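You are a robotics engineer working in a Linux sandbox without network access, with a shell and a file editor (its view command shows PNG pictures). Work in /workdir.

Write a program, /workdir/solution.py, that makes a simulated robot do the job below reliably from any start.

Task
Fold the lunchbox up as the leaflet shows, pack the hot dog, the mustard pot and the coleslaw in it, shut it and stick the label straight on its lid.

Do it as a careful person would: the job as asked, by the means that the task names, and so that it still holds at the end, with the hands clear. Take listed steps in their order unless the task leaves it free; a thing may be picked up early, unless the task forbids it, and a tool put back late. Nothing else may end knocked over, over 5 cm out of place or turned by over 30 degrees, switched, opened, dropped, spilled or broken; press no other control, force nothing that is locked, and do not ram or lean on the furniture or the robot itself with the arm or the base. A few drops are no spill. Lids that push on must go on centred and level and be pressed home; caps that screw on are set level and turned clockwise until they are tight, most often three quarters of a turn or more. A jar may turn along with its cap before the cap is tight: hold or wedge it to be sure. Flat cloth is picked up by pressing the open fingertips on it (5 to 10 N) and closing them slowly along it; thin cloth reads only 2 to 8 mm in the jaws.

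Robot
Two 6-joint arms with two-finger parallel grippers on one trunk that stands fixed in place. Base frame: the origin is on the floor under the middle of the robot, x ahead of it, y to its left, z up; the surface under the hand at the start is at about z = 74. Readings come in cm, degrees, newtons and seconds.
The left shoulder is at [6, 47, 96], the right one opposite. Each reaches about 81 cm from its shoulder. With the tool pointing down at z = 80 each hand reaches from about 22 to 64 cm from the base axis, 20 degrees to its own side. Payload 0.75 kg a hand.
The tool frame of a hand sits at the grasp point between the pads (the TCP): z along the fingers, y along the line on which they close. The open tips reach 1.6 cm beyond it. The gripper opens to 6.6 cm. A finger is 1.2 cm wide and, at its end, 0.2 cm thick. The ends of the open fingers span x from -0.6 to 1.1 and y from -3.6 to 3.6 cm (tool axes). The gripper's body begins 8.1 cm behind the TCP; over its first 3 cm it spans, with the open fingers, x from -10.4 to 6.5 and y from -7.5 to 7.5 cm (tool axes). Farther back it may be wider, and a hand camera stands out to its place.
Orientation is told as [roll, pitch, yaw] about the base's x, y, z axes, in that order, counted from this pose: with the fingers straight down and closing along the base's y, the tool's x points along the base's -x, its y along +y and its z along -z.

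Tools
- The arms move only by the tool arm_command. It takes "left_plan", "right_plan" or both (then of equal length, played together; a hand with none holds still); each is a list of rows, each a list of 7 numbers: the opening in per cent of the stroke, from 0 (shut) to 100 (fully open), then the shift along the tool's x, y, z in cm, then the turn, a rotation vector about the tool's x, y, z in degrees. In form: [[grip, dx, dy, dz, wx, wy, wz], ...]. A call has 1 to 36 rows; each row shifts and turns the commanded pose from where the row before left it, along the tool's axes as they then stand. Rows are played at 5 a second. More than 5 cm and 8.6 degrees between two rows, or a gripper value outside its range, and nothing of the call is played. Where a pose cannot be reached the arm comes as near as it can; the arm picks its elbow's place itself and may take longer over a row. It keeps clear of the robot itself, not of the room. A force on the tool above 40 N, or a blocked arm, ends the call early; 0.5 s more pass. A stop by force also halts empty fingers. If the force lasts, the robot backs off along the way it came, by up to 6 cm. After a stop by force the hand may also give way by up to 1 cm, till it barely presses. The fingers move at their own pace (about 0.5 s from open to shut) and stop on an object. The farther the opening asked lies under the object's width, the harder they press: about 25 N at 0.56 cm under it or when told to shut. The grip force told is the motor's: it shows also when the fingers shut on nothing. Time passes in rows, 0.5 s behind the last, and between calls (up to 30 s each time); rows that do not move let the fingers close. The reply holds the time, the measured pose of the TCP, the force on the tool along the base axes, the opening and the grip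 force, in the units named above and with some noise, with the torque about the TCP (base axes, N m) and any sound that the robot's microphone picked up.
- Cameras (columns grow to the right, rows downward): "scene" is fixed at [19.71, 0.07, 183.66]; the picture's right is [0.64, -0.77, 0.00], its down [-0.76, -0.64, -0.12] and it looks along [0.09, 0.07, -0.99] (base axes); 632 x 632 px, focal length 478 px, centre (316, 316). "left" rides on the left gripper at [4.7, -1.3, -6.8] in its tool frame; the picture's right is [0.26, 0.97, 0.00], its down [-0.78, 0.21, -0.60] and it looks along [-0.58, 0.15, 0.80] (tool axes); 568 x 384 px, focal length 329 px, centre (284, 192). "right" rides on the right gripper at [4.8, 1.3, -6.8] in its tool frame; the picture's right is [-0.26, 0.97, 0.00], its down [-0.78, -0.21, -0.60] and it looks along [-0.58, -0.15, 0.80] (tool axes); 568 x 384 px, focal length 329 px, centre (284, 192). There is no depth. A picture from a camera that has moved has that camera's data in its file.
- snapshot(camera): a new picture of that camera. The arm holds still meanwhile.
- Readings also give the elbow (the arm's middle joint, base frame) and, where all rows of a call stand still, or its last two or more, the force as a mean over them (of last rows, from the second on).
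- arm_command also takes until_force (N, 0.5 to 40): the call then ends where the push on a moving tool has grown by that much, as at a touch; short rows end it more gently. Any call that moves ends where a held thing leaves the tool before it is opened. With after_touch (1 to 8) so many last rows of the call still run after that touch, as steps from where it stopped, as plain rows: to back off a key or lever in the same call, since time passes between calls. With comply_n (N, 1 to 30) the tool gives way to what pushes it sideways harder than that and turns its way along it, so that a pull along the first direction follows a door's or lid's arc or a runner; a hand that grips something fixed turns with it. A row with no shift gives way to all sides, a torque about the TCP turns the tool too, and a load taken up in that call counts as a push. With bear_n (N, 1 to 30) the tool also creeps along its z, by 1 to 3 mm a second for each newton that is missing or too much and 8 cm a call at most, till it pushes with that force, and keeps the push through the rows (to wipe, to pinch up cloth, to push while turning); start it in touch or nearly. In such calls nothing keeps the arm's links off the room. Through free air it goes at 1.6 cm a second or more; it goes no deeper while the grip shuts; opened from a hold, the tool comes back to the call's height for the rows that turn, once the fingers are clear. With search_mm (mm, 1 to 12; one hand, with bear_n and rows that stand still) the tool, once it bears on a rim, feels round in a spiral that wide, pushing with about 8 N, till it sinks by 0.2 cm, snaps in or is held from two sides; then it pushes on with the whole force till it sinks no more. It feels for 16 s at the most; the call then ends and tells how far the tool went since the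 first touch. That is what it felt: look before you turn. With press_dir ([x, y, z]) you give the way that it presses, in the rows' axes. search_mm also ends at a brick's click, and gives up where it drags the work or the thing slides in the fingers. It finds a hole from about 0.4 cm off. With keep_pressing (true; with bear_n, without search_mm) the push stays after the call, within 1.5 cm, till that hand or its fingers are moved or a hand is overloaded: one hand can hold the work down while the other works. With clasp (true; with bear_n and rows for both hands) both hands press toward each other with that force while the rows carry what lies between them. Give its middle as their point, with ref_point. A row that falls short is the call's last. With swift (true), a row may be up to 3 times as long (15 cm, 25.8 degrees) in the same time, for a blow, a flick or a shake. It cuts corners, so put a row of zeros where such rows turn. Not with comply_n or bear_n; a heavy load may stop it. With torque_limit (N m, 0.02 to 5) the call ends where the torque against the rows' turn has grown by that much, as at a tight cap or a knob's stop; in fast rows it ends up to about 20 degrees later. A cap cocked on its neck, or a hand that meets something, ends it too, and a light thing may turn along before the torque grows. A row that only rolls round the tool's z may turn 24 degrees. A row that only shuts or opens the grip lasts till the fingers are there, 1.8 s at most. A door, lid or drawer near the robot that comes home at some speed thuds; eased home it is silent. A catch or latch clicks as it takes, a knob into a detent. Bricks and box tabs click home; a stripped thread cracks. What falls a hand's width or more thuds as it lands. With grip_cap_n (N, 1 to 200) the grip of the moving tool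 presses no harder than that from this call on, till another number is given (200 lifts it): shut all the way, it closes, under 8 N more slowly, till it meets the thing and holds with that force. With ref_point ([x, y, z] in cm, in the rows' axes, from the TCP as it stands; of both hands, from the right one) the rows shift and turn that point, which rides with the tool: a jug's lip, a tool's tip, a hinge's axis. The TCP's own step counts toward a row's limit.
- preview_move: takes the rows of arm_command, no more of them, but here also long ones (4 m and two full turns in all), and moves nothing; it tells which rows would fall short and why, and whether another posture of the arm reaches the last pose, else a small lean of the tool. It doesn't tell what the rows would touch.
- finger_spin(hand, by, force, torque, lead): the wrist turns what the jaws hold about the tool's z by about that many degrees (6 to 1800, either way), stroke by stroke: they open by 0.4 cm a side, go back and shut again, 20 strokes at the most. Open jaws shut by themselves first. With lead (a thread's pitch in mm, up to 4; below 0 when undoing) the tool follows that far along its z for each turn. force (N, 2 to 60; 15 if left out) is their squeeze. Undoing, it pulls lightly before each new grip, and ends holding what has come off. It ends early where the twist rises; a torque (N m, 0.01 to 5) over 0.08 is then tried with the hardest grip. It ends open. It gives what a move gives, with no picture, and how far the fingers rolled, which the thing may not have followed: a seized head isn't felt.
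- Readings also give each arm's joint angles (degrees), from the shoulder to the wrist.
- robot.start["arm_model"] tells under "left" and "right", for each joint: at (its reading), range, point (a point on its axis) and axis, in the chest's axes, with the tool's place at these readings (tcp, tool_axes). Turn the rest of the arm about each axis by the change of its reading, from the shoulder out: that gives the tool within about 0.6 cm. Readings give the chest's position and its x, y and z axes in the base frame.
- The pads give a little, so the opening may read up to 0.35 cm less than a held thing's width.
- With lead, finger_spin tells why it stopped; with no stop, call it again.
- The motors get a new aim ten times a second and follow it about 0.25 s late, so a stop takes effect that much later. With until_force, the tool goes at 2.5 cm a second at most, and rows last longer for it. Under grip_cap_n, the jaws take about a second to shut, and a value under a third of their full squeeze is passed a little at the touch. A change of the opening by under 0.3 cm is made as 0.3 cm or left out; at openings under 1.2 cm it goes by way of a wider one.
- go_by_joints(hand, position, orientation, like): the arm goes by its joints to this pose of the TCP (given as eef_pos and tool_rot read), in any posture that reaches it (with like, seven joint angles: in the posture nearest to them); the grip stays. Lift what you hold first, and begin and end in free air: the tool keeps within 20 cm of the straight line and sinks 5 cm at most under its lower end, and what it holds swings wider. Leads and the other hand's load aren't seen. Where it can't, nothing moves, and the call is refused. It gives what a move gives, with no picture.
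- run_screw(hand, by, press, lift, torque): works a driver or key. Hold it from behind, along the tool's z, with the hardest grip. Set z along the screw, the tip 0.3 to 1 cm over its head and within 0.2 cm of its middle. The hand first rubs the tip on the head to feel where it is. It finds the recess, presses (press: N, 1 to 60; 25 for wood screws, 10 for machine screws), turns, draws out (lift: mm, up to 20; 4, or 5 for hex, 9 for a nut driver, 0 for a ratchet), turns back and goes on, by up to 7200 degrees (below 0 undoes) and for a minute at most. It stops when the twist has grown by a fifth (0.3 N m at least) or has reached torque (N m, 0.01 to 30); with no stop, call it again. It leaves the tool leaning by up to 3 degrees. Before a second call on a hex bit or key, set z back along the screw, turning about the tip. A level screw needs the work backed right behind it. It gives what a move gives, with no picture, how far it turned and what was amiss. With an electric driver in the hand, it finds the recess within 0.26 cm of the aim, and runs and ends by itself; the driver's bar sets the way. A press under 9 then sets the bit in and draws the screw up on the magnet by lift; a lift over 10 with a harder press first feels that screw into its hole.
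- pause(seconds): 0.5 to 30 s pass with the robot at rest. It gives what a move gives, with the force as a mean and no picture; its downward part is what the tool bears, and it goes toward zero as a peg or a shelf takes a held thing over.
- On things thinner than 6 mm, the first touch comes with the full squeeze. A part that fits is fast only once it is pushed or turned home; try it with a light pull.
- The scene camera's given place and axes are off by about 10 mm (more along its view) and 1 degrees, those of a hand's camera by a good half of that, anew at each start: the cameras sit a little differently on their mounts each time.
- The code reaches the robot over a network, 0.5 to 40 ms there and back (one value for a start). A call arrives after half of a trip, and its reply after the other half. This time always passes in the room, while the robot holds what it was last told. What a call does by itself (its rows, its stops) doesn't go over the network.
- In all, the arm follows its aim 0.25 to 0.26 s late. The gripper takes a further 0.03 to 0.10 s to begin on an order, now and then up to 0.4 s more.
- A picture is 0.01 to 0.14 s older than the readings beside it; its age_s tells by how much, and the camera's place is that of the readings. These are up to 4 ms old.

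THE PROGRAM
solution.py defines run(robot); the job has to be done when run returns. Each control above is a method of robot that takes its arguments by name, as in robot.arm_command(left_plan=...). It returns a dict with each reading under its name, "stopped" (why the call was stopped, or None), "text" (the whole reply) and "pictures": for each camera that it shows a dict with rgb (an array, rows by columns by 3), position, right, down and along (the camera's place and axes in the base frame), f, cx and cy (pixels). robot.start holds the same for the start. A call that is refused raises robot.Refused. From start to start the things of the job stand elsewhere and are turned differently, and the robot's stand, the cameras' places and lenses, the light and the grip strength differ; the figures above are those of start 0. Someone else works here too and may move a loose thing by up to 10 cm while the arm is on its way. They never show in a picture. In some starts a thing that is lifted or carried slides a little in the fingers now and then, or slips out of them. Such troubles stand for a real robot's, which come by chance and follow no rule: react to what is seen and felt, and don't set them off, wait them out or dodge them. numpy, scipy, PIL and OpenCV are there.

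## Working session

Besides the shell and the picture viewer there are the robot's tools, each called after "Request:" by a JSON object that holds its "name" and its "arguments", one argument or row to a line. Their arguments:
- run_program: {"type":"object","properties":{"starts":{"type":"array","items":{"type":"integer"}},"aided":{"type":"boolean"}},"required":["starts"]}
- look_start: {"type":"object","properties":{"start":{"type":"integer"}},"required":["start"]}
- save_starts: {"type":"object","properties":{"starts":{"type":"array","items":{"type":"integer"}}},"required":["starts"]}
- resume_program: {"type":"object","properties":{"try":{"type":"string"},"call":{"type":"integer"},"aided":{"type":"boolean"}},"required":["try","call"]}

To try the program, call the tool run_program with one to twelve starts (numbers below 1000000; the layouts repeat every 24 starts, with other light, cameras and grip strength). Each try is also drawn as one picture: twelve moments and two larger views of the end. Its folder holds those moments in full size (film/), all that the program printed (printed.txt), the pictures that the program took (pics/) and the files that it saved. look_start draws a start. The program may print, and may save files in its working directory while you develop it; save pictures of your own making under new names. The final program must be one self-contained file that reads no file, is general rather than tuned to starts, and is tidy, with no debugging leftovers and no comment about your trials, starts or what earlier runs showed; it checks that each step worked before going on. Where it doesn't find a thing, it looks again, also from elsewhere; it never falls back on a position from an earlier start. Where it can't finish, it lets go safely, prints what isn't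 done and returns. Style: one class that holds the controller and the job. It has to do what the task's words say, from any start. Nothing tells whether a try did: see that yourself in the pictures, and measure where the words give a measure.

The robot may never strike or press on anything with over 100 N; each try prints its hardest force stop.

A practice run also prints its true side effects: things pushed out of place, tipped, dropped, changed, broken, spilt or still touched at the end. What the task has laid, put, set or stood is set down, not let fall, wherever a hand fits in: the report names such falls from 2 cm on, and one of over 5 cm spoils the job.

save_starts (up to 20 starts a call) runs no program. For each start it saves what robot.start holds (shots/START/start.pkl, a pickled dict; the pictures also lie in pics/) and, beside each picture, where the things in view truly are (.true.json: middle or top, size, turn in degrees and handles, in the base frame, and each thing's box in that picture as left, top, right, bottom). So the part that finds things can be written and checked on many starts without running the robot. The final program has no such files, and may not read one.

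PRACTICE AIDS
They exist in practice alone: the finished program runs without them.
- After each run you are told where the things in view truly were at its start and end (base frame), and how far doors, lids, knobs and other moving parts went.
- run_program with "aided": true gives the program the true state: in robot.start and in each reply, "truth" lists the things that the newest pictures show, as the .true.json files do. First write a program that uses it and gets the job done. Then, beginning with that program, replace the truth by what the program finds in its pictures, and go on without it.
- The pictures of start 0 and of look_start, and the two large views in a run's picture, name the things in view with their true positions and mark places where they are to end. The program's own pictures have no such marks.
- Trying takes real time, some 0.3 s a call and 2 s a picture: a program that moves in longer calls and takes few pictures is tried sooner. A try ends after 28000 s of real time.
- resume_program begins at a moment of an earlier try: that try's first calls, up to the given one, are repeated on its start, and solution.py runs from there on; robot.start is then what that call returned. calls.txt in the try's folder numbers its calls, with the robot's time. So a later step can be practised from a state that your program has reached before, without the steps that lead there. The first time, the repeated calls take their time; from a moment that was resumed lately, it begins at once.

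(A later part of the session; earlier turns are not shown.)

```bash
cd /workdir; cat src/p4.py
```

```text
    # ---- Poses at the box

    def spot(self, x, y, z=0.0):
        return to_world(self.box, [x, y, z])

    def toward(self, x, y, z=0.0):
        return rot_z(self.box[2]) @ [x, y, z]

    def facing(self, azimuth, tilt, roll=0):
        return aim(self.box[2] + azimuth, tilt, roll)

    def inward(self, hand, x, y, z, tilt=0, turn=0, roll=90, lean=0, gap=0.0, place=None):
        """A hand that points at the box from its own side; y counts outward to that side."""
        place, side = self.box if place is None else place, SIDE[hand]
        R = rot_z(place[2]) @ rot_y(lean) @ aim(-side * (90 + turn), tilt, -side * roll)
        return pose_at(to_world(place, [x, side * y, z]), R, gap)

    def pin(self, hand, pose, force):
        """Hold the card down with the shut fingertips."""
        self.travel({hand: raised(pose, 1.5)})
        self.go(hand, pose, pressed(pose, force))

    def pinch(self, hand, what):
        if not .1 < self.grip(hand, 0) < .7:
            raise RuntimeError(f'the fingers did not get hold of the {what}')

    def feeder_edge(self):
        """How far to the left the label's feeder reaches."""
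        return to_world(self.label, lattice((-3.3, 8.6), (6,), (0,)))[:, 1].max()

    # ---- Handling food

    def food_grips(self, name, tilts, leans=(0,)):
        """Open poses around a piece of food, each with its slant and its clearance."""
        others = self.surroundings(name, 'table')
        for yaw, tilt, lean in itertools.product(range(0, 360, 180 if name == 'hot dog' else 15), tilts, leans):
            R = aim(self.food[name][2] + yaw, tilt) @ rot_x(lean)
            pose = pose_at(to_world(self.food[name], (1 + .02 * abs(lean)) * UP) + R[:, 2] * [1, 1, 0], R, STROKE)
            room = min(1.5, *(self.room('left', raised(pose, z), others) for z in (0, 8)))
            if room > .3:
                yield pose, abs(tilt) + 3 * abs(lean), room

    def pick(self, name, plan):
        """Look at the food closely, let `plan` choose the grip, take it and lift it. Gives the grip."""
        self.travel({'left': self.lookout('left', to_world(self.food[name], 3 * UP), -20, 8, 17)})
        grip = None
        for _ in range(4):
            place = self.find_food([self.look('left')], name, self.food[name], 3, 18)
            if place is None:
                self.seek_food(name)
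                grip = None
            elif grip is not None and norm(place[:2] - self.food[name][:2]) < .7:
                break
            else:
                self.food[name] = place
                grip = plan()
                self.travel({'left': raised(grip, 7)})
        else:
            raise RuntimeError(f'the {name} does not stay in one place')
        self.go('left', grip, speed=8, grip_cap_n=200)
        self.go('left', shifted(grip, gap=0), dwell=6, grip_cap_n=5)
        self.carried = 'left', grip
        self.carry(name, raised(grip, 1.2))
        return grip

    def carry(self, name, *way, speed=9):
        self.go('left', *(shifted(pose, gap=0) for pose in way), speed=speed)
        if abs(self.measured('left').gap - FOOD[name][1] + .4) > 1:
            self.carried = None
            raise RuntimeError(f'the {name} is not in the fingers')

    def set_down(self, name, pose):
        self.carry(name, raised(pose, 1), raised(pose, -.1), speed=6)
        self.go('left', pose, dwell=3)
        self.carried = None

    def transfer(self, name, place):
        """The best grip and release pose for putting food in another place, or None."""
        origin, others, options = self.food[name], self.surroundings(name, 'table'), []
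        leans = (0, -10, 10, -20, 20) if name == 'hot dog' else (0,)
        for grip, slant, room in self.food_grips(name, (0, -14, 14, -26, 26), leans):
            release = pose_at(to_world(place, to_local(origin, grip.p)), rot_z(place[2] - origin[2]) @ grip.R, STROKE)
            room = min(room, *(self.room('left', raised(release, z), others) for z in (0, 8)))
            if room > .3:
                strain = max(self.strain('left', pose) for pose in (grip, release))
                options.append((room - .02 * slant - strain, grip, release))
        return max(options, key=lambda option: option[0])[1:] if options else None

    def next_transfer(self):
        """The first move toward the cheapest row of food beyond the working area, or None."""
        def apart(first, second):
            return not (first.moved or second.moved) or block_distance(first.block, block_rim(second.block)) > 2.8

        def spots(name):
            origin = self.food[name]
            yaw = 180 * round(origin[2] / 180)
            for place in [origin, *lattice(np.arange(24, 59, 2), (46, 49), (yaw,))]:
                block, moved = food_block(name, place), place is not origin
                swept = self.clearance(block_rim(block) * [1, 1, 0] + TABLE * UP, path) < 1.5
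                cost = 100 * swept + 30 * self.in_the_way(name, place) + moved * (5 + .1 * norm((place - origin)[:2]))
                if not moved or not swept and block_rim(block)[:, 0].min() > 21:
                    yield SimpleNamespace(name=name, place=place, block=block, moved=moved, cost=cost, possible=True)

        path = [block for place in np.linspace(self.box, BLANK_PLACE, 3) for block in self.card_blocks(place)]
        choices = [list(spots(name)) for name in self.food]
        for row in sorted(itertools.product(*choices), key=lambda row: sum(spot.cost for spot in row)):
            if not any(spot.moved for spot in row):
                break
            if all(spot.possible for spot in row) and all(itertools.starmap(apart, itertools.combinations(row, 2))):
                for spot in row:
                    if spot.moved and all(apart(spot, now) for now, *_ in choices if now.name != spot.name):
                        spot.possible = self.transfer(spot.name, spot.place)
                        if spot.possible:
                            return spot.name, spot.place
        return None

    @staticmethod
    def in_the_way(name, place):
        return block_rim(food_block(name, place))[:, 1].min() < 40.5

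    def put_aside(self, name, place):
        def plan():
            choice[:] = self.transfer(name, place) or ()
            if not choice:
                raise RuntimeError(f'there is no room to put the {name} aside')
            return choice[0]

        choice = []
        grip = self.pick(name, plan)
        self.carry(name, raised(grip, 4.4), raised(choice[1], 4.4))
        self.set_down(name, choice[1])
        self.food[name] = place
        self.go('left', raised(choice[1], 6), grip_cap_n=200)

    # ---- Making room

    def lay_out(self):
        """Put the food aside and slide the blank square in front of the robot."""
        if self.label is None:
            self.seek_label()
        for _ in range(4):
            self.seek_food(*FOOD)
            for move in itertools.islice(iter(self.next_transfer, None), 4):
                self.put_aside(*move)
            self.survey(target=(8, 0, 0))
            if not (abs(self.box - BLANK_PLACE) < [.8, 1.2, 3]).all():
                self.slide_blank()
            elif not any(self.in_the_way(*food) for food in self.food.items()):
                return self.done.add('laid out')

    def slide_blank(self):
        """Draw the blank along under the fingertips, feeling for the table's height all the way."""
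        def stroke(hand, x, y, tilt, roll):
            R = aim(-65 * SIDE[hand], tilt, -SIDE[hand] * roll)
            return [pose_at(to_world(place, [x, SIDE[hand] * y, .2]), R) for place in places]

        def merit(hand, option):
            room = min(self.room(hand, raised(pose, z), blocks) for pose in stroke(hand, *option)[::2] for z in (0, 4))
            return min(room, 2.5) - .03 * abs(option[1] - 13) - .02 * abs(option[0]) - .02 * option[2]

        places, blocks = np.linspace(self.box, BLANK_PLACE, 7), self.surroundings('table')
        spots = (0, 12.5), (4, 12.5), (4, 15), (4, 20), (-3, 20), (4, 6), (10, 8), (16, 7)
        options = [(*spot, tilt, roll) for spot in spots for tilt in (10, 22, 34) for roll in (60, 110)]
        ways = {hand: stroke(hand, *max(options, key=partial(merit, hand))) for hand in HANDS}
        self.travel({hand: raised(way[0], 2) for hand, way in ways.items()})
        self.move({hand: way[:1] for hand, way in ways.items()}, speed=5)
        for leg in range(len(places)):
            self.move({hand: [pressed(raised(way[leg], self.measured(hand).p[2] - way[leg].p[2]), 9)]
                       for hand, way in ways.items()}, speed=5)
        self.box = BLANK_PLACE
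        self.move({hand: [raised(way[-1], 4)] for hand, way in ways.items()})

    # ---- Front and back walls

    def pry(self, hand, hinge, azimuth, length, R, start, end, force):
        """Catch a panel's free edge with one fingertip and lift it about its hinge."""
        def at(radius, z, gap=3.8, push=0.0):
            return pose_at(self.spot(*hinge, z) - radius * inward, R, gap, finger, push * inward)

        inward = self.toward(cos(azimuth), sin(azimuth))
        finger = -np.sign(R[:, 1] @ inward)
        radius, z = length * cos(start) + .8, max(-.2, length * sin(start) - 1.5)
        self.travel({hand: at(radius, z + 3.5, STROKE)})
        self.go(hand, at(radius, z + 1, STROKE), at(radius, z, STROKE), speed=8)
        z = max(z, z + self.measured(hand).p[2] - self.goal[hand].p[2] + .15)
        arc = [at(length * cos(angle) - .2, z + length * (sin(angle) - sin(start)),
                  push=force * np.interp(angle, [20, 60], [1, .2])) for angle in np.linspace(start, end, 6)]
        self.go(hand, *[shifted(self.goal[hand], gap=3.8)] * 3, *arc, speed=5)

    def at_wing(self, back, wing=0.0, depth=1.3, gap=0.0, floor=0.0, place=None):
        """The left hand on the left wing, which serves as a handle for the lid and the back wall."""
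        place = self.box if place is None else place
        R, shift = panel_frames({'floor': floor, 'back': back, 'left wing': wing})['left wing']
        point = R @ [20 + .21 * depth, 9.2 + depth, -.25 * (gap > 0)] + shift
        return pose_at(to_world(place, point), rot_z(place[2]) @ R @ aim(-102, 90, 90), gap, -1 * (gap > 0))

    def on_side(self, place=None):
        """The right hand on the flat right side, clear of the lid's swing."""
        return self.inward('right', -3, 12, .35, 45, -10, 68, place=place)

    def lift_wing(self):
        """Pry the left wing off the table, far enough for a finger to get under it."""
        self.pin('right', self.inward('right', 20, 5, .3, 28, -15, 72), 20)
        for _ in range(5):
            angle = max(self.angles['left wing'], 0)
            self.pry('left', (20, 9.2), -90, 5.35, self.facing(-90, 7, -90), angle, 45 + .8 * angle, 7)
            self.go('left', shifted(self.goal['left'], self.toward(0, 2.2, .5), STROKE), speed=8)
            self.go('left', shifted(self.goal['left'], self.toward(-7, 0, 1)), dwell=1)
            self.glance('left', {'left wing': (-1, 60)})
            if self.angles['left wing'] > 15:
                return self.go('right', raised(self.goal['right'], 0), pressed(self.goal['right'], 12))
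        raise RuntimeError('the wing does not come off the table')

    def take_wing(self):
        def under(y, z):
            return pose_at(to_world(self.box, R @ [21, y, z] + shift), self.at_wing(back, bend).R, 4, -1)

        back = max(0, self.angles['back'] + .55 * self.angles['lid'])
        if back < 8 and self.angles['left wing'] < 15:
            self.lift_wing()
        else:
            self.pin('right', self.on_side(), 15)
        bend, low = max(self.angles['left wing'], np.interp(back, [0, 50, 90], [40, 15, 0])), -ramp(back, 2, 10)
        R, shift = panel_frames({'back': back})['lid']
        self.travel({'left': under(16.5, 4 + 5 * low)})
        self.go('left', under(15.5, low), under(13.2, low), self.at_wing(back, bend, 3.8, 4),
                self.at_wing(back, bend, gap=3), self.at_wing(back, bend, gap=1.3), self.at_wing(back, bend), speed=5)
        self.pinch('left', 'wing')
        return back

    def fold_back(self):
        """Stand the back wall up and set its crease, and break the front wall's crease."""
        needs_setting, needs_breaking = self.angles['back'] < 68, self.angles['front'] < 12
        back = self.take_wing()
        self.unsure.update({'back': (-1, 120), 'lid': (-30, 30), 'left wing': (-30, 60), 'right wing': (-45, 30)})
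        pin, place = self.on_side(), np.array([41, max(7, self.feeder_edge() + 28), -3])
        self.go('right', raised(self.goal['right'], 0), raised(self.goal['right'], 1.5), raised(pin, 1.5), pin,
                pressed(pin, 15))
        self.go('left', *(self.at_wing(angle, np.interp(angle, [0, 50, 90], [40, 15, 0]))
                          for angle in np.linspace(back, 90, 10)[1:]), *map(self.at_wing, (75, 60, 50)))
        way = np.linspace(self.box, place, 6)
        self.move({'left': [self.at_wing(50, place=step) for step in way],
                   'right': [pressed(self.on_side(step), 10) for step in way]}, speed=6)
        self.box = place
        self.angles.update({'back': 48, 'lid': 3, 'left wing': 3})
        self.glance('right')
        if needs_setting:
            self.set_back_crease()
        else:
            self.go('left', *(self.at_wing(angle, -3) for angle in (60, 70, 80, 90)))
            self.go('right', *(raised(self.goal['right'], z) for z in (0, 7)), self.inward('right', -3, 19, 12, 45, -10))
        self.angles.update({'back': 88, 'lid': 0, 'left wing': 0})
        self.grip('right', STROKE)
        self.glance('right')
        if needs_breaking:
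            self.break_front_crease(place)
        self.go('left', shifted(self.at_wing(90), gap=5), shifted(self.at_wing(90, depth=9), gap=5), speed=8)
        self.doubt('left back ear', 'right back ear')
        self.survey()

    def set_back_crease(self):
        """Card keeps about six tenths of a fold, so lay the wall far over and hold it there."""
        def behind(angle, y, off):
            return self.inward('right', 6.4 + 5 * cos(angle) + off * sin(angle), y,
                               .15 + 5 * sin(angle) - off * cos(angle), 45, 25, 110)

        pin = self.goal['right']
        self.move({'left': [self.at_wing(angle) for angle in range(60, 111, 10)], 'right': [pressed(pin, 16)]})
        self.go('right', raised(pin, 0), raised(pin, 7))
        self.move({'left': [self.at_wing(angle, -3) for angle in (125, 140)],
                   'right': [self.inward('right', -3, 18.5, 9, 40, -10), behind(140, 18, 6), behind(140, 6, 3),
                             behind(140, 6, .4)]})
        self.move({'left': [self.at_wing(154, -6)], 'right': [pressed(behind(152, 6, .4), 15)]}, speed=3)
        self.call('pause', seconds=20)
        self.go('right', behind(149, 6, 3), behind(140, 18, 7), self.inward('right', -3, 19, 12, 45, -10))
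        self.go('left', *(self.at_wing(angle, -3) for angle in range(140, 89, -10)))

    def break_front_crease(self, place):
        """Hold the front wall flat on the table and tip the rest of the blank up over it."""
        pin = self.inward('right', -8.5, 0, .25, 16, -45, 110)
        self.pin('right', pin, 18)
        self.expect('front', 22, -1, 60)
        self.go('left', *(self.at_wing(92 - angle / 4, -3, floor=angle) for angle in (10, 20, 30, 40, 52)), speed=8, dwell=5)
        self.go('left', self.at_wing(86, -3, floor=28))
        self.go('right', pin, shifted(pin, [0, -3, 5]))
        self.box = place
        self.go('left', self.at_wing(90, 3, floor=14), self.at_wing(90, 3), speed=8)

    def fold_front(self):
        """Lift the front wall with a fingertip, lay it far over and hold it there."""
        def arc(angle, force=0):
            point = self.spot(-6.4 - 5 * cos(angle) - .2 * sin(angle), -5, .15 + 5 * sin(angle) - .2 * cos(angle))
            R = self.facing(0, np.interp(angle, [75, 140], [10, 25]), -90)
            return pose_at(point, R, 3.8, -np.sign(R[:, 1] @ self.toward(1, 0)),
                           force * self.toward(sin(angle), 0, cos(angle)))

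        self.pin('right', self.inward('right', 2, 11.3, .35, 42, -10, 70), 24)
        start = self.angles['front']
        if start < 50:
            self.pry('left', (-6.4, -5), 0, 6.3, self.facing(0, 10, -90), start, 60, 6)
        else:
            self.travel({'left': raised(arc(start - 20), 4)})
            self.go('left', arc(start - 20))
        self.expect('front', 88, 10, 130)
        for hand in HANDS:
            self.expect(f'{hand} front ear', -15, -50, 20)
        self.go('left', *(arc(angle, 4) for angle in range(75, 136, 15)), arc(149, 12), speed=5)
        self.call('pause', seconds=9)
        self.go('left', *map(arc, (130, 110, 95, 75)), raised(arc(75), 4), speed=6)
        self.go('right', raised(self.goal['right'], 0), raised(self.goal['right'], 1.5))
        self.survey()

    # ---- Holding the box by its front wall

    def holds(self, hand):
        return self.hold is not None and self.hold.hand == hand

    def handle(self, lift=0.0, gap=0.0):
        hand, place = self.hold.hand, self.hold.place
        if 'right side' in self.done:
            return self.inward(hand, -6.4, 5.3, 5.1 + lift, 44, roll=0, gap=gap, place=place)
        return self.inward(hand, -6.4, 4, 4 + lift, 25, roll=0, gap=gap, place=place)

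    def hold_box(self, hand, place):
        """Take the box by its front wall, put it in place, and let the other hand see where it stands."""
        if not self.holds(hand):
            if self.hold:
                self.shift_box(np.minimum(place, [np.inf, 12, np.inf]))
                self.release_box()
                self.survey()
            lean = 5 * cos(self.angles['front'])
            self.hold = SimpleNamespace(hand=hand, place=self.box)
            self.travel({hand: shifted(self.handle(5, 5), self.toward(-lean, 0))})
            self.go(hand, shifted(self.handle(1, 5), self.toward(-lean, 0)), self.handle(0, 5), speed=8)
            self.pinch(hand, 'front wall')
            self.angles['front'] = 90
        self.shift_box(place)
        self.survey()
        if (abs(self.box - place) > [1, 1, 3]).any():
            self.shift_box(place)
            self.survey()

    def shift_box(self, place):
        hand, lifted = self.hold.hand, self.handle(1.5)
        if (abs(self.box - place) > [.5, .5, 1.5]).any():
            self.hold.place, self.box = self.hold.place + place - self.box, np.array(place, float)
            self.go(hand, lifted, self.handle(1.5), self.handle(), speed=6)

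    def release_box(self):
        if self.hold:
            self.go(self.hold.hand, self.handle(), *[self.handle(0, 4)] * 3, self.handle(6, 4))
            self.hold = None

    # ---- Ears and side walls

    def side_place(self, hand, elbow_room):
        """Where the box has to stand for a hand to work low at its side."""
        if hand == 'left':
            return np.array([39, max(4, self.feeder_edge() + 25.5), 0])
        return np.array([38, np.clip(self.feeder_edge() + elbow_room, 10, 21), 0])

    def fold_ears(self, hand):
        def at(wall, angle):
            lean = 90 if wall == 'front' else np.interp(angle, [30, 140], [90, 86])
            lean = self.angles[wall] - 4 if angle < -30 else lean
            R, shift = panel_frames({wall: lean, f'left {wall} ear': angle})[f'left {wall} ear']
            return self.inward(hand, *(R @ [9.6 if wall == 'back' else -9.6, 14.4, -.5] + shift), 52, -10)

        self.hold_box(OTHER[hand], self.side_place(hand, 35))
        self.go(OTHER[hand], pressed(self.handle(), 15))
        for wall in ('back', 'front'):
            ear = f'{hand} {wall} ear'
            if self.angles[ear] < 70:
                first = self.angles[ear] - 25
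                self.travel({hand: shifted(at(wall, first), self.toward(0, 4 * SIDE[hand]))})
                self.expect(ear, 84, -30, 130)
                self.go(hand, at(wall, first))
                self.go(hand, *(at(wall, angle) for angle in np.linspace(first, 150, 13)), speed=6, dwell=15)
                self.go(hand, *(at(wall, angle) for angle in (120, 90, 60)), self.inward(hand, 0, 18.5, 4, 52, -10),
                        speed=10)
        self.doubt('back', 'lid', f'{hand} wing')
        self.survey()

    def at_side(self, hand, y, z, tilt, gap, finger):
        """The outer (1) or the inner (-1) fingertip at a point across the side wall."""
        pose = self.inward(hand, -1, y, z, tilt, lean=np.interp(tilt, [25, 50], [-18, 0]))
        return pose_at(pose.p, pose.R, gap, SIDE[hand] * finger)

    def raise_side(self, hand):
        """Lift the box, lower its side onto a finger, and turn the side up with that finger."""
        def arc(angle, radius):
            return self.at_side(hand, 10.32 + radius * cos(angle) + .2 * sin(angle),
                                .15 + radius * sin(angle) - .2 * cos(angle), 50, STROKE, 1)

        self.go(OTHER[hand], self.handle(3.5), speed=6)
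        self.travel({hand: self.at_side(hand, 25.5, 7, 45, STROKE, 1)})
        self.go(hand, *(self.at_side(hand, y, 1, 45, STROKE, 1) for y in (25.5, 22)), speed=8)
        self.expect(f'{hand} outer', 43, -1, 90)
        self.move({OTHER[hand]: [self.handle(), pressed(self.handle(), 20)], hand: [arc(10, 11.8)]}, speed=4)
        self.go(hand, *(arc(angle, np.interp(angle, [40, 90], [11.8, 10.5])) for angle in range(20, 91, 10)),
                speed=8, dwell=8)
        self.go(hand, arc(70, 11), arc(45, 12), arc(40, 15.5))

    def square_lid(self, hand):
        """Stand the lid up by its wing: the back ear has to lie low, and the wing out of the side's way."""
        def at(back, wing, depth=1.3, gap=0.0):
            R, shift = panel_frames({'back': back, 'left wing': wing})['left wing']
            return self.inward(hand, *(R @ [19.5, 9.2 + depth, 0] + shift), 62, -min(wing, 10), 0, gap=gap)

        back, wing = self.angles['back'] + .5 * self.angles['lid'], self.angles[f'{hand} wing']
        outward = self.toward(0, 7 * SIDE[hand], 2)
        self.travel({hand: shifted(at(back, wing, 2.5, STROKE), outward)})
        self.go(hand, at(back, wing, 2.5, STROKE), at(back, min(wing, 10), gap=4), at(85, 0), speed=6)
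        self.pinch(hand, 'wing')
        self.angles.update({'back': 87, 'lid': 0, f'{hand} wing': -5})
        self.doubt('back', 'lid', f'{hand} wing')
        self.go(hand, at(87, -28), dwell=5)
        self.go(hand, at(87, -8), *[at(87, -8, gap=5)] * 3, shifted(at(87, -8, gap=5), outward), speed=8)

    def roll_side(self, hand):
        """Fold the side over the ears, setting the upper crease by itself, until the fingers are astride it."""
        def rising(angle):
            radius, gap, finger = (4.3, STROKE, 1) if curled else (10, 4.6, -1)
            return self.at_side(hand, 10.32 + radius * cos(angle) + .2 * sin(angle),
                                .15 + radius * sin(angle) - .2 * cos(angle), 58, gap, finger)

        def over(angle):
            radius, gap = np.interp(angle, [15, 75], [3.7, 1.7]), np.interp(angle, [15, 75], [4.6, 3.5])
            return self.at_side(hand, 10.32 - radius * sin(angle) + .2 * cos(angle),
                                WALL + radius * cos(angle) + .2 * sin(angle), 58, gap, -1)

        def down(angle):
            radius, tilt = np.interp(angle, [30, 90], [3, 4.2]), np.interp(angle, [0, 30, 60], [35, 28, 10])
            y = 9.62 - radius * cos(angle) - .2 * sin(angle)
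            return self.at_side(hand, y, WALL - radius * sin(angle) + .2 * cos(angle), tilt,
                                (10.55 - y) / cos(tilt) - .2, -1)

        curled = self.angles[f'{hand} top'] > 20
        first = 30 if curled else self.angles[f'{hand} outer'] - 8
        self.travel({hand: shifted(rising(first), self.toward(0, 4.5 * SIDE[hand], 0 if curled else 2))})
        self.go(hand, rising(first))
        self.go(hand, *map(rising, np.linspace(first, 90, 6)[1:]), speed=8)
        if self.box[1] > 12.5:
            shift = np.array([0, 12 - self.box[1], 0])
            self.box, self.hold.place = self.box + shift, self.hold.place + shift
            self.go(OTHER[hand], raised(self.goal[OTHER[hand]], .3))
            self.move({hand: [rising(90)], OTHER[hand]: [self.handle(.3), pressed(self.handle(), 20)]}, speed=5)
        for part, angle in (('outer', 52), ('top', 45), ('inner', 60)):
            self.expect(f'{hand} {part}', angle, 25, 100)
        self.go(hand, *map(over, range(75 if curled else 15, 91, 15)), pressed(over(105), 8), speed=5, dwell=8)
        self.go(hand, *map(down, (15, 30, 45)), self.at_side(hand, 10.55, 2.4, 3, 3.3, 1), speed=4)

    def press_tabs(self, hand):
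        """Squeeze the rolled side low down and draw its tabs into their slots."""
        def astride(z, gap=0.0, tilt=0):
            return shifted(self.at_side(hand, 10.55, z, tilt, max(gap, .9), 1), gap=gap)

        self.go(hand, astride(.8, 3.3), speed=4)
        self.go(hand, astride(1, tilt=5), speed=2, dwell=3)
        for squeeze, push in ((8, 18), (16, 26), (5, 18), (22, 30)):
            self.go(hand, pressed(astride(.5), push), dwell=3, grip_cap_n=squeeze)
            if self.clicks >= 2:
                break
            self.go(hand, *[astride(.6, 2.4)] * 3, astride(1.4, 2.4), astride(1.4), dwell=4, grip_cap_n=200)
        self.go(hand, *[shifted(astride(.6), gap=3)] * 2, raised(astride(.9), 8, 3), speed=8, grip_cap_n=200)

    def fold_side(self, hand):
        self.hold_box(OTHER[hand], self.side_place(hand, 41))
        if self.angles[f'{hand} outer'] < 25:
            self.raise_side(hand)
        self.go(OTHER[hand], pressed(self.handle(), 20))
        self.square_lid(hand)
        stood, self.clicks = self.angles[f'{hand} outer'] > 84, 0
        self.roll_side(hand)
        self.press_tabs(hand)
        if self.clicks:
            self.angles.update({f'{hand} {part}': 90 for part in ('outer', 'top', 'inner', 'front ear', 'back ear')})
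            self.angles.update(front=90, back=89)
            self.unsure = {f'{hand} outer': (40, 90)}
        self.doubt('lid', f'{hand} wing')
        self.survey()
        if (self.clicks >= 2 or stood) and self.angles[f'{hand} outer'] > 80:
            self.done.add(f'{hand} side')
```

```bash
cd /workdir; cat src/p5.py; cat src/p3.py
```

```text
    # ---- Packing

    def packed(self, name):
        return (abs(to_local(self.box, to_world(self.food[name], ZERO))) < [6, 9, 1]).all()

    def way_in(self, name, aside=0.0):
        """Open poses from beside the lid down to the place of a piece of food in the box."""
        x, y, azimuth, tilt = PACKING[name]
        R = self.facing(azimuth, tilt)
        release = pose_at(self.spot(x, y + aside, 1.3) + R[:, 2] * [1, 1, 0], R, min(STROKE, FOOD[name][1] + .8))
        return [shifted(release, self.toward(*shift)) for shift in ((-2.5, 5, 7.3), (0, 2, 7.3), (0, 0, 7), ZERO)]

    def look_inside(self, name):
        """Where a piece of food lies in the box."""
        self.survey('left')
        self.travel({'left': self.lookout('left', self.spot(0, 0, 3), self.box[2] - 30, 15, 18)})
        place = self.find_food([self.look('left')], name, np.r_[self.box[:2], self.box[2] + 90], 9, 27, .3)
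        if place is not None:
            self.food[name] = place
        if place is None or not self.packed(name):
            raise RuntimeError(f'the {name} is not in the box')
        return to_local(self.box, to_world(place, ZERO))

    def pack(self, name):
        def plan():
            grips = [(room - self.strain('left', pose), pose)
                     for pose, _, room in self.food_grips(name, PACKING[name][3:])]
            if not grips:
                raise RuntimeError(f'there is no room to take the {name}')
            return max(grips, key=lambda grip: grip[0])[1]

        if name == 'hot dog':
            self.hold_box('right', PACKING_PLACE)
            self.go('right', pressed(self.handle(), 10))
        else:
            self.release_box()
            self.survey()
        self.seek_food(name)
        if not self.packed(name):
            *way, release = self.way_in(name)
            lifted, beside = raised(self.pick(name, plan), 4.4), pose_at(self.spot(-3, 25, 5.4), release.R)
            self.carry(name, lifted, *self.sweep('left', lifted, beside), speed=12)
            self.carry(name, raised(beside, 3.2), *way, speed=12)
            self.set_down(name, release)
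            self.go('left', *way[::-1], speed=8, grip_cap_n=200)
        x, y, _ = self.look_inside(name)
        if name == 'hot dog' and x < 2:
            self.settle_hot_dog(y)
        del self.food[name]
        self.done.add(name)

    def settle_hot_dog(self, aside):
        """Centre the hot dog between the sides, then slide it to the back, where the hand has no room."""
        def at(x, z, lean=0):
            return pose_at(self.spot(x, 0, z), rot_z(self.box[2]) @ rot_y(-lean) @ aim(*PACKING['hot dog'][2:]))

        if abs(aside) > .4:
            down, (*way, release) = self.way_in('hot dog', np.clip(aside, -4, 4)), self.way_in('hot dog')
            self.travel({'left': down[0]})
            self.go('left', *down, speed=8)
            self.go('left', shifted(down[-1], gap=0), dwell=6, grip_cap_n=5)
            self.set_down('hot dog', release)
            self.go('left', *way[::-1], speed=8, grip_cap_n=200)
        self.travel({'left': at(-4, 9)})
        self.go('left', at(-4, 1.8), at(-2, 1.8, 3), at(.55, 1.8, 9), at(-.7, 1.8, 5), at(-2, 9), speed=5)

    # ---- The lid

    def fold_wing(self, hand):
        """Turn a wing in with one finger and squeeze it against the lid to set its crease."""
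        def at(angle):
            give = 2 * ramp(angle - rest, 0, 40) * max(cos(angle), -.15)
            x, y = WALL - give - 4.2 * sin(angle), 9.2 - .5 * ramp(angle, 60, 120) + 4.2 * cos(angle)
            pose = self.inward(hand, x + .25 * cos(angle), y + .25 * sin(angle), 12.3, 70,
                               np.interp(angle, [20, 90], [22, 0]), 0)
            return pose_at(pose.p, pose.R, 5.5 if angle < 100 else 6.9 - x, -np.sign(pose.R[:, 1] @ self.toward(1, 0)))

        self.hold_box(OTHER[hand], LID_PLACE)
        self.go(OTHER[hand], pressed(self.handle(), 18))
        outward, rest = self.toward(0, 8 * SIDE[hand]), self.angles[f'{hand} wing']
        self.travel({hand: shifted(at(rest - 30), outward)})
        self.expect(f'{hand} wing', 92, 30, 130)
        self.go(hand, at(rest - 30))
        self.go(hand, *map(at, np.linspace(rest - 30, 90, 8)), speed=5)
        self.go(hand, *map(at, (105, 120, 135, 150)), speed=2.5, dwell=2)
        self.call('pause', seconds=10)
        self.go(hand, at(135), at(110), at(88), shifted(at(88), outward), speed=8)
        self.doubt('lid', 'flap')
        self.survey()

    @staticmethod
    def on_flap(lid, flap, radius, off=0.0):
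        """x and z of a point at a radius from the tuck flap's crease and some way off its outer face."""
        return (WALL - LID * sin(lid) - radius * sin(lid + flap) + off * cos(lid + flap),
                WALL + LID * cos(lid) + radius * cos(lid + flap) + off * sin(lid + flap))

    def fold_flap(self):
        def at(lid, flap, gap=0.0, radius=1.4):
            x, z = self.on_flap(lid, flap, radius)
            return self.inward('left', x, 4, z, 22, roll=0, lean=-lid - flap, gap=gap)

        self.hold_box('right', LID_PLACE)
        lid, flap = self.angles['lid'], self.angles['flap']
        self.travel({'left': at(lid, flap, STROKE, 7.5)})
        self.go('left', at(lid, flap, STROKE))
        self.pinch('left', 'tuck flap')
        self.expect('lid', 5, -30, 45)
        self.expect('flap', 54, -20, 100)
        self.go('left', *(at(np.interp(share, [0, .4], [lid, -5]), flap + share * (110 - flap))
                          for share in np.linspace(0, 1, 12)[1:]), dwell=5)
        self.go('left', at(5, 80), at(15, 55))
        self.go('left', at(8, 56), at(8, 56, 4), at(8, 56, 4), at(8, 56, 4, 8), speed=8)
        self.survey()

    def shut_lid(self):
        """Ride the flap's crease with a finger on either side, and steer the flap behind the front wall."""
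        def astride(x, z, lean, gap, finger, force):
            pose = self.inward('left', x, -1.5, z, 13, roll=0, lean=lean)
            return pose_at(pose.p, pose.R, gap, finger * np.sign(pose.R[:, 1] @ self.toward(1, 0)), -force * UP)

        def by_flap(lid, flap, force=0, gap=6.2, off=.25):
            x, z = self.on_flap(lid, flap, 4, off)
            depth = .15 - (x - WALL) * cos(lid) - (z - WALL) * sin(lid)
            lean = np.degrees(np.arccos(np.clip(depth / gap, -1, 1))) - lid
            return astride(x, z, min(np.interp(lid, [0, 30], [-10, 0]), lean), gap, -1, force)

        def by_lid(lid, lean, radius):
            return astride(WALL - radius * sin(lid), WALL + .25 + radius * cos(lid), lean, STROKE, 1, 5)

        def backstop(x, y, z=4.5):
            return self.inward('right', x, y, z, 55, 25, 110)

        self.release_box()
        self.survey()
        lid, flap = self.angles['lid'], self.angles['flap']
        self.travel({'left': by_flap(lid, flap - 4, off=2), 'right': backstop(10, 14, 10)})
        self.go('right', backstop(8.5, 7, 6), backstop(7.1, 6))
        self.expect('lid', 90, -10, 95)
        self.expect('flap', 89, -20, 120)
        self.go('left', by_flap(lid, flap + 6), by_flap(max(lid, .6 * lid + 9), 92, 4), by_flap(max(lid, 25), 102, 4),
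                speed=5)
        for angle, fold in ((36, 110), (48, 114), (60, 116), (68, 114)):
            self.trim('left')
            self.go('left', by_flap(angle, fold, 5, 4.9), speed=4)
        self.trim('left')
        self.go('left', by_lid(71, -22, 8.2), speed=3, dwell=2)
        self.go('left', by_lid(80, -8, 8.2), by_lid(90, 0, 9), speed=2, dwell=5)
        self.bias['left'] = np.zeros(6)
        self.move({'left': [raised(self.goal['left'], 6)], 'right': [backstop(9, 7, 6), backstop(10, 14, 10)]})
        self.survey()
        if self.angles['lid'] > 86:
            self.done.add('shut')

    # ---- The label

    def at_label(self, grip, bend, gap=5.0, back=0.0):
        """The lower fingertip under the label's overhanging end when that is bent up by some angle."""
        R = rot_z(self.label[2]) @ grip
        edge = to_world(self.label, [-2.9 - 2.8 * cos(bend) - back, 0, LABEL_HEIGHT + 2.8 * sin(bend)])
        inward = rot_z(self.label[2]) @ (grip[:, 2] * [1, 0, 1])
        return pose_at(edge + 1.3 * inward / norm(inward), R, gap, -np.sign(R[2, 1]))

    def over_lid(self, grip, angle, gap=0.0):
        """The lower fingertip when the label rises at an angle from its far end on the lid."""
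        R = rot_z(self.box[2]) @ rot_y(np.degrees(np.arcsin(abs(grip[2, 1]))) - 50) @ grip
        point = self.spot(5.9 - 9.65 * cos(angle), LABEL_Y, 6.4 + 9.65 * sin(angle))
        return pose_at(point, R, gap, -np.sign(R[2, 1]))

    def take_label(self):
        """Scoop the overhanging end up with one finger, pinch it and peel the label off its feeder."""
        def axes(tilt, swing, roll):
            return rot_y(-tilt) @ rot_x(swing) @ aim(0, 0, roll)

        def merit(option):
            poses = [shifted(self.at_label(axes(*option), 0, back=.5), share * peel) for share in (0, .4, .8, 1.3)]
            poses += [raised(self.over_lid(axes(*option), 52), 5), self.over_lid(axes(*option), 10)]
            room = min(self.room('right', pose, self.surroundings('label', 'feeder')) for pose in poses)
            if room < -50:
                return -np.inf
            joints = np.array([self.solve('right', pose) for pose in poses])
            ease = min(joints[:, 4].min(), 20) + .5 * min(joints[:, 2].min(), 36) - .03 * np.ptp(joints, axis=0).max()
            strain = max(self.strain('right', pose) for pose in poses)
            return 40 * min(room, .5) + 2 * ease - 20 * strain + option[0] - .2 * abs(option[1])

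        self.seek_label()
        self.travel({'right': self.lookout('right', to_world(self.label, LABEL_HEIGHT * UP), self.label[2], 8, 21)})
        place = self.find_label([self.look('right')], self.label, 2, 8)
        if place is None:
            raise RuntimeError('the label is not where it was seen')
        self.label, peel = place, rot_z(place[2]) @ [5.6, 0, 10.7]
        tilt, swing, roll = max(itertools.product((40, 35, 30, 25), (-12, 0, 12, 24, 36), (-90, 90)), key=merit)
        at = partial(self.at_label, axes(tilt, swing, roll))
        self.travel({'right': raised(at(0, back=.5), 4)})
        self.go('right', at(0, back=.5), speed=6)
        self.go('right', *map(at, np.linspace(0, 90 - tilt, 5)),
                *(at(90 - tilt, gap) for gap in (4, 3, 2, 1, 0, 0, 0)), speed=2)
        self.go('right', shifted(self.goal['right'], peel), speed=4)
        return axes(tilt, swing, roll)

    def stick_label(self):
        """Land the label's far end on the lid, lay the rest down after it, and press it on all along."""
        def dab(x):
            return self.inward('left', x, LABEL_Y, 6.3, lean=np.interp(x, [-5, 4], [-6, 9]), gap=3.5)

        laying = partial(self.over_lid, self.take_label())
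        self.survey('left')
        self.travel({'left': shifted(dab(0), self.toward(0, 24, 8))})
        self.go('right', *self.sweep('right', self.goal['right'], raised(laying(52), 5)), raised(laying(52), 2), speed=16)
        self.go('right', laying(52), speed=3, dwell=2)
        self.go('right', *map(laying, (45, 38, 31, 24, 17, 10)), speed=4)
        self.pin('left', dab(4.2), 8)
        self.go('right', *(laying(10, gap) for gap in (1, 2, 2, 2)))
        self.go('right', *(shifted(laying(10, 2), self.toward(x, 0, z)) for x, z in ((-1.5, -.4), (-3, 1.2))), speed=2)
        self.go('right', raised(self.goal['right'], 6))
        self.travel({'right': self.parked('right')})
        self.done.add('label laid')
        self.go('left', *(pose for x in np.linspace(5.2, -4.8, 11) for pose in (
            raised(dab(x + .5), .9), raised(dab(x), .5), dab(x), *[pressed(dab(x), 6)] * 2, raised(dab(x), .6))))
        self.go('left', raised(self.goal['left'], 5))
        place = self.find_label(self.survey(), np.r_[self.spot(.2, LABEL_Y)[:2], self.box[2]], 5, 24, WALL)
        if place is None:
            raise RuntimeError('the label is not on the lid')
        self.done.add('labelled')

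    # ---- The whole job

    def next_step(self):
        """The first thing that is not yet as it should be, and the step that sees to it."""
        angles, done = self.angles, self.done
        begun = any(angles[f'{hand} back ear'] > 45 for hand in HANDS)
        steps = [('find the blank', 'calibrated' in done, self.calibrate),
                 ('make room', 'laid out' in done, self.lay_out),
                 ('raise the back wall', begun or angles['back'] >= 68 and angles['front'] >= 12, self.fold_back),
                 ('raise the front wall', begun or angles['front'] >= 70, self.fold_front)]
        steps += [(f'fold the {hand} ears', min(angles[f'{hand} front ear'], angles[f'{hand} back ear']) >= 70,
                   partial(self.fold_ears, hand)) for hand in ('right', 'left')]
        steps += [(f'lock the {hand} side', f'{hand} side' in done, partial(self.fold_side, hand)) for hand in HANDS]
        steps += [(f'pack the {name}', name in done, partial(self.pack, name)) for name in FOOD]
        if 'shut' not in done:
            steps += [(f'fold the {hand} wing', angles[f'{hand} wing'] >= 80, partial(self.fold_wing, hand))
                      for hand in ('right', 'left')]
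            steps += [('fold the tuck flap', angles['flap'] >= 35, self.fold_flap), ('shut the lid', False, self.shut_lid)]
        steps.append(('stick the label on', 'labelled' in done, self.stick_label))
        return [(what, step) for what, finished, step in steps if not finished]

    def let_go(self):
        """Put down what is carried, open the fingers and draw both hands back."""
        self.hold, self.bias = None, {hand: np.zeros(6) for hand in HANDS}
        if self.carried:
            hand, pose = self.carried
            self.carried = None
            self.go(hand, raised(self.goal[hand], max(0, pose.p[2] + 8 - self.goal[hand].p[2])), raised(pose, 8, 0),
                    raised(pose, 0, 0), pose, dwell=3)
        for hand in HANDS:
            if .1 < self.measured(hand).gap < 3:
                self.grip(hand, 3, grip_cap_n=200)
        self.travel({hand: self.parked(hand) for hand in HANDS})
        for hand in HANDS:
            self.anchor(hand, self.parked(hand))

    def attempt(self, what, step):
        self.tries[what] += 1
        try:
            if 'upset' in self.done:
                self.let_go()
                if 'calibrated' in self.done:
                    self.survey()
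                self.done.remove('upset')
            step()
        except (RuntimeError, ValueError) as trouble:
            print(f'While trying to {what}: {trouble}')
            self.done.add('upset')

    def work(self):
        steps = self.next_step()
        while steps and self.tries[steps[0][0]] < 5:
            self.attempt(*steps[0])
            steps = self.next_step()
        self.done.discard('upset')
        self.attempt('let go', self.let_go)
        print('Not done: ' + ', '.join(what for what, _ in steps) if steps else 'The lunchbox is packed and labelled.')


def run(robot):
    LunchboxPacker(robot).work()
    def expect(self, name, angle, low, high):
        """Note where a hinge should come to rest, and in what range the next survey is to seek it."""
        self.angles[name], self.unsure[name] = angle, (low, high)

    def doubt(self, *names, by=25):
        for name in names:
            self.unsure.setdefault(name, (self.angles[name] - by, self.angles[name] + by))

    def glance(self, hand, hinges=None):
        """Update the box's place from where the hand happens to be."""
        before = self.box, self.angles
        if self.fit_box([self.look(hand), self.look('scene')], hinges or {}, 3, 16) < .08:
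            self.box, self.angles = before
            raise RuntimeError('the box is not where it should be')

    def survey(self, *hands, target=(3, 0, 5)):
        """Look at the box with these hands, or all that are free, and update its place and angles."""
        hands = hands or [hand for hand in HANDS if not self.holds(hand)]
        for azimuth, tilt, height, reach in ((55, 36, 26, 5), (80, 25, 29, 14)):
            self.travel({hand: self.lookout(hand, self.spot(*target), self.box[2] - azimuth * SIDE[hand], tilt, height)
                         for hand in hands})
            views = [self.look(name) for name in (*hands, 'scene')]
            before = self.box, self.angles
            if self.fit_box(views, self.unsure, reach, 4 * reach) > .25:
                self.unsure = {}
                return views
            self.box, self.angles = before
        raise RuntimeError('the box does not look as it should')

    # ---- Seeing the food and the label

    @staticmethod
    def tint(view, name):
        """From 0 to 1, how much each pixel has the colour that marks a thing."""
        red, green, blue = np.moveaxis(view.colours, 2, 0) / (3 * view.light)
        sausage = ramp(red - np.maximum(green, blue), .16, .25) * ramp(view.light, .15, .25)
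        if name == 'coleslaw':
            return ramp(np.minimum(red, blue) - green, .01, .04) * ramp(view.light, .15, .25)
        if name == 'mustard pot':
            return ramp(2 * green - red - blue, .025, .055) * ramp(green - blue, .08, .11) * ramp(view.light, .4, .55)
        return sausage if name == 'hot dog' else ramp(view.light, .55, .75) * ramp(view.warm, .1, .06)

    def food_clue(self, view, name, near, width):
        """The sausage, with its streak of mustard filled in, or a pot's top against its surroundings."""
        length, _, height = FOOD[name]
        scale, found = self.scale(view, near), self.tint(view, name)
        if name == 'hot dog':
            found, doubt = -grow(-grow(found, .45 * scale), .45 * scale), .9
            points = lattice(np.arange(-9, 9.1, .25), np.arange(-1.6, 1.7, .4), (height - .7,))
            beyond = np.hypot(np.maximum(abs(points[:, 0]) - 7.25, 0), points[:, 1]) - .6
        else:
            found, doubt = found * (1 - grow(ramp(blur(self.tint(view, 'hot dog'), .3 * scale), .2, .4), scale)), .2
            points = lattice(*[np.arange(-3.6, 3.7, .4)] * 2, (height - .3,))
            beyond = norm(points[:, :2]) - (length / 2 - .4)
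        points, inside = points[beyond < 1.1] + (near[2] - TABLE) * UP, beyond[beyond < 1.1] < 0
        layers = np.array([blur(layer * view.open, width * scale) for layer in (found, found - doubt * (1 - found))])
        return view, layers, (points, 1 * inside, contrast(inside, ~inside))

    def find_food(self, views, name, guess, reach, turn=90, foot=0.0):
        """The place of a piece of food near the guess, or None."""
        turn, near = turn * (name == 'hot dog'), to_world(guess, foot * UP)
        place, _ = self.best_place([self.food_clue(view, name, near, .5) for view in views], guess, reach, 1, turn, 9)
        clues = [self.food_clue(view, name, near, .12) for view in views]
        for step in (.3, .08):
            place, _ = self.best_place(clues, place, 4 * step, step, min(turn, 25 * step), 6 * step)
        return place if max(self.rate(*clue, place[None])[0] for clue in clues) > .25 else None

    def seek_food(self, *names):
        """Find food anywhere on the table, looking from more places until all of it is seen."""
        for target in ((37, 41), (26, 38), (52, 36), (32, 16), (50, 14), (38, -6)):
            self.travel({'left': self.lookout('left', np.array([*target, TABLE]), -20, 15, 27)})
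            views = [self.look('left')]
            found = {name: self.find_food(views, name, np.array([*target, 0.0]), 24) for name in names}
            self.food.update({name: place for name, place in found.items() if place is not None})
            names = [name for name, place in found.items() if place is None]
            if not names:
                return
        raise RuntimeError(f'the {names[0]} is not to be seen')

    def label_clue(self, view, height, width):
        """The label's red head and white body against what it lies on."""
        spacing = max(.38, 1.5 * width)
        points = lattice(*(spacing * (np.arange(-size // spacing, size // spacing + 1) + .5) for size in (6.6, 4.8)),
                         (height,))
        inside = (abs(points[:, :2]) < [5.7, 3.8]).all(1)
        head, around = inside & (points[:, 0] > 3.45), ~inside & (points[:, 0] > -2)
        scale = self.scale(view, self.spot(0, -20, height))
        layers = np.array([blur((self.tint(view, name) - .5) * view.open, width * scale) for name in ('hot dog', 'paper')])
        weights = np.r_[contrast(head, ~head & (points[:, 0] > 2)), contrast(inside & ~head, around)]
        return view, layers, (np.r_[points, points], np.repeat([0, 1], len(points)), weights)

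    def find_label(self, views, guess, reach, turn, height=LABEL_HEIGHT):
        """The place of the flat label near the guess, with its yaw toward the red head, or None."""
        place, _ = self.best_place([self.label_clue(view, height, .7) for view in views], guess, reach, 1, turn, 8)
        clues = [self.label_clue(view, height, .15) for view in views]
        for step in (.3, .08):
            place, _ = self.best_place(clues, place, 4 * step, step, 20 * step, 5 * step)
        return place if max(self.rate(*clue, place[None])[0] for clue in clues) > .9 else None

    def seek_label(self):
        for target in ((36, -30), (30, -20), (48, -30), (36, -44)):
            self.travel({'right': self.lookout('right', np.array([*target, TABLE]), 20, 15, 29)})
            place = self.find_label([self.look('right')], np.array([*target, 0.0]), 22, 72)
            if place is not None:
                self.label = place
                return
        raise RuntimeError('the label is not to be seen')
```

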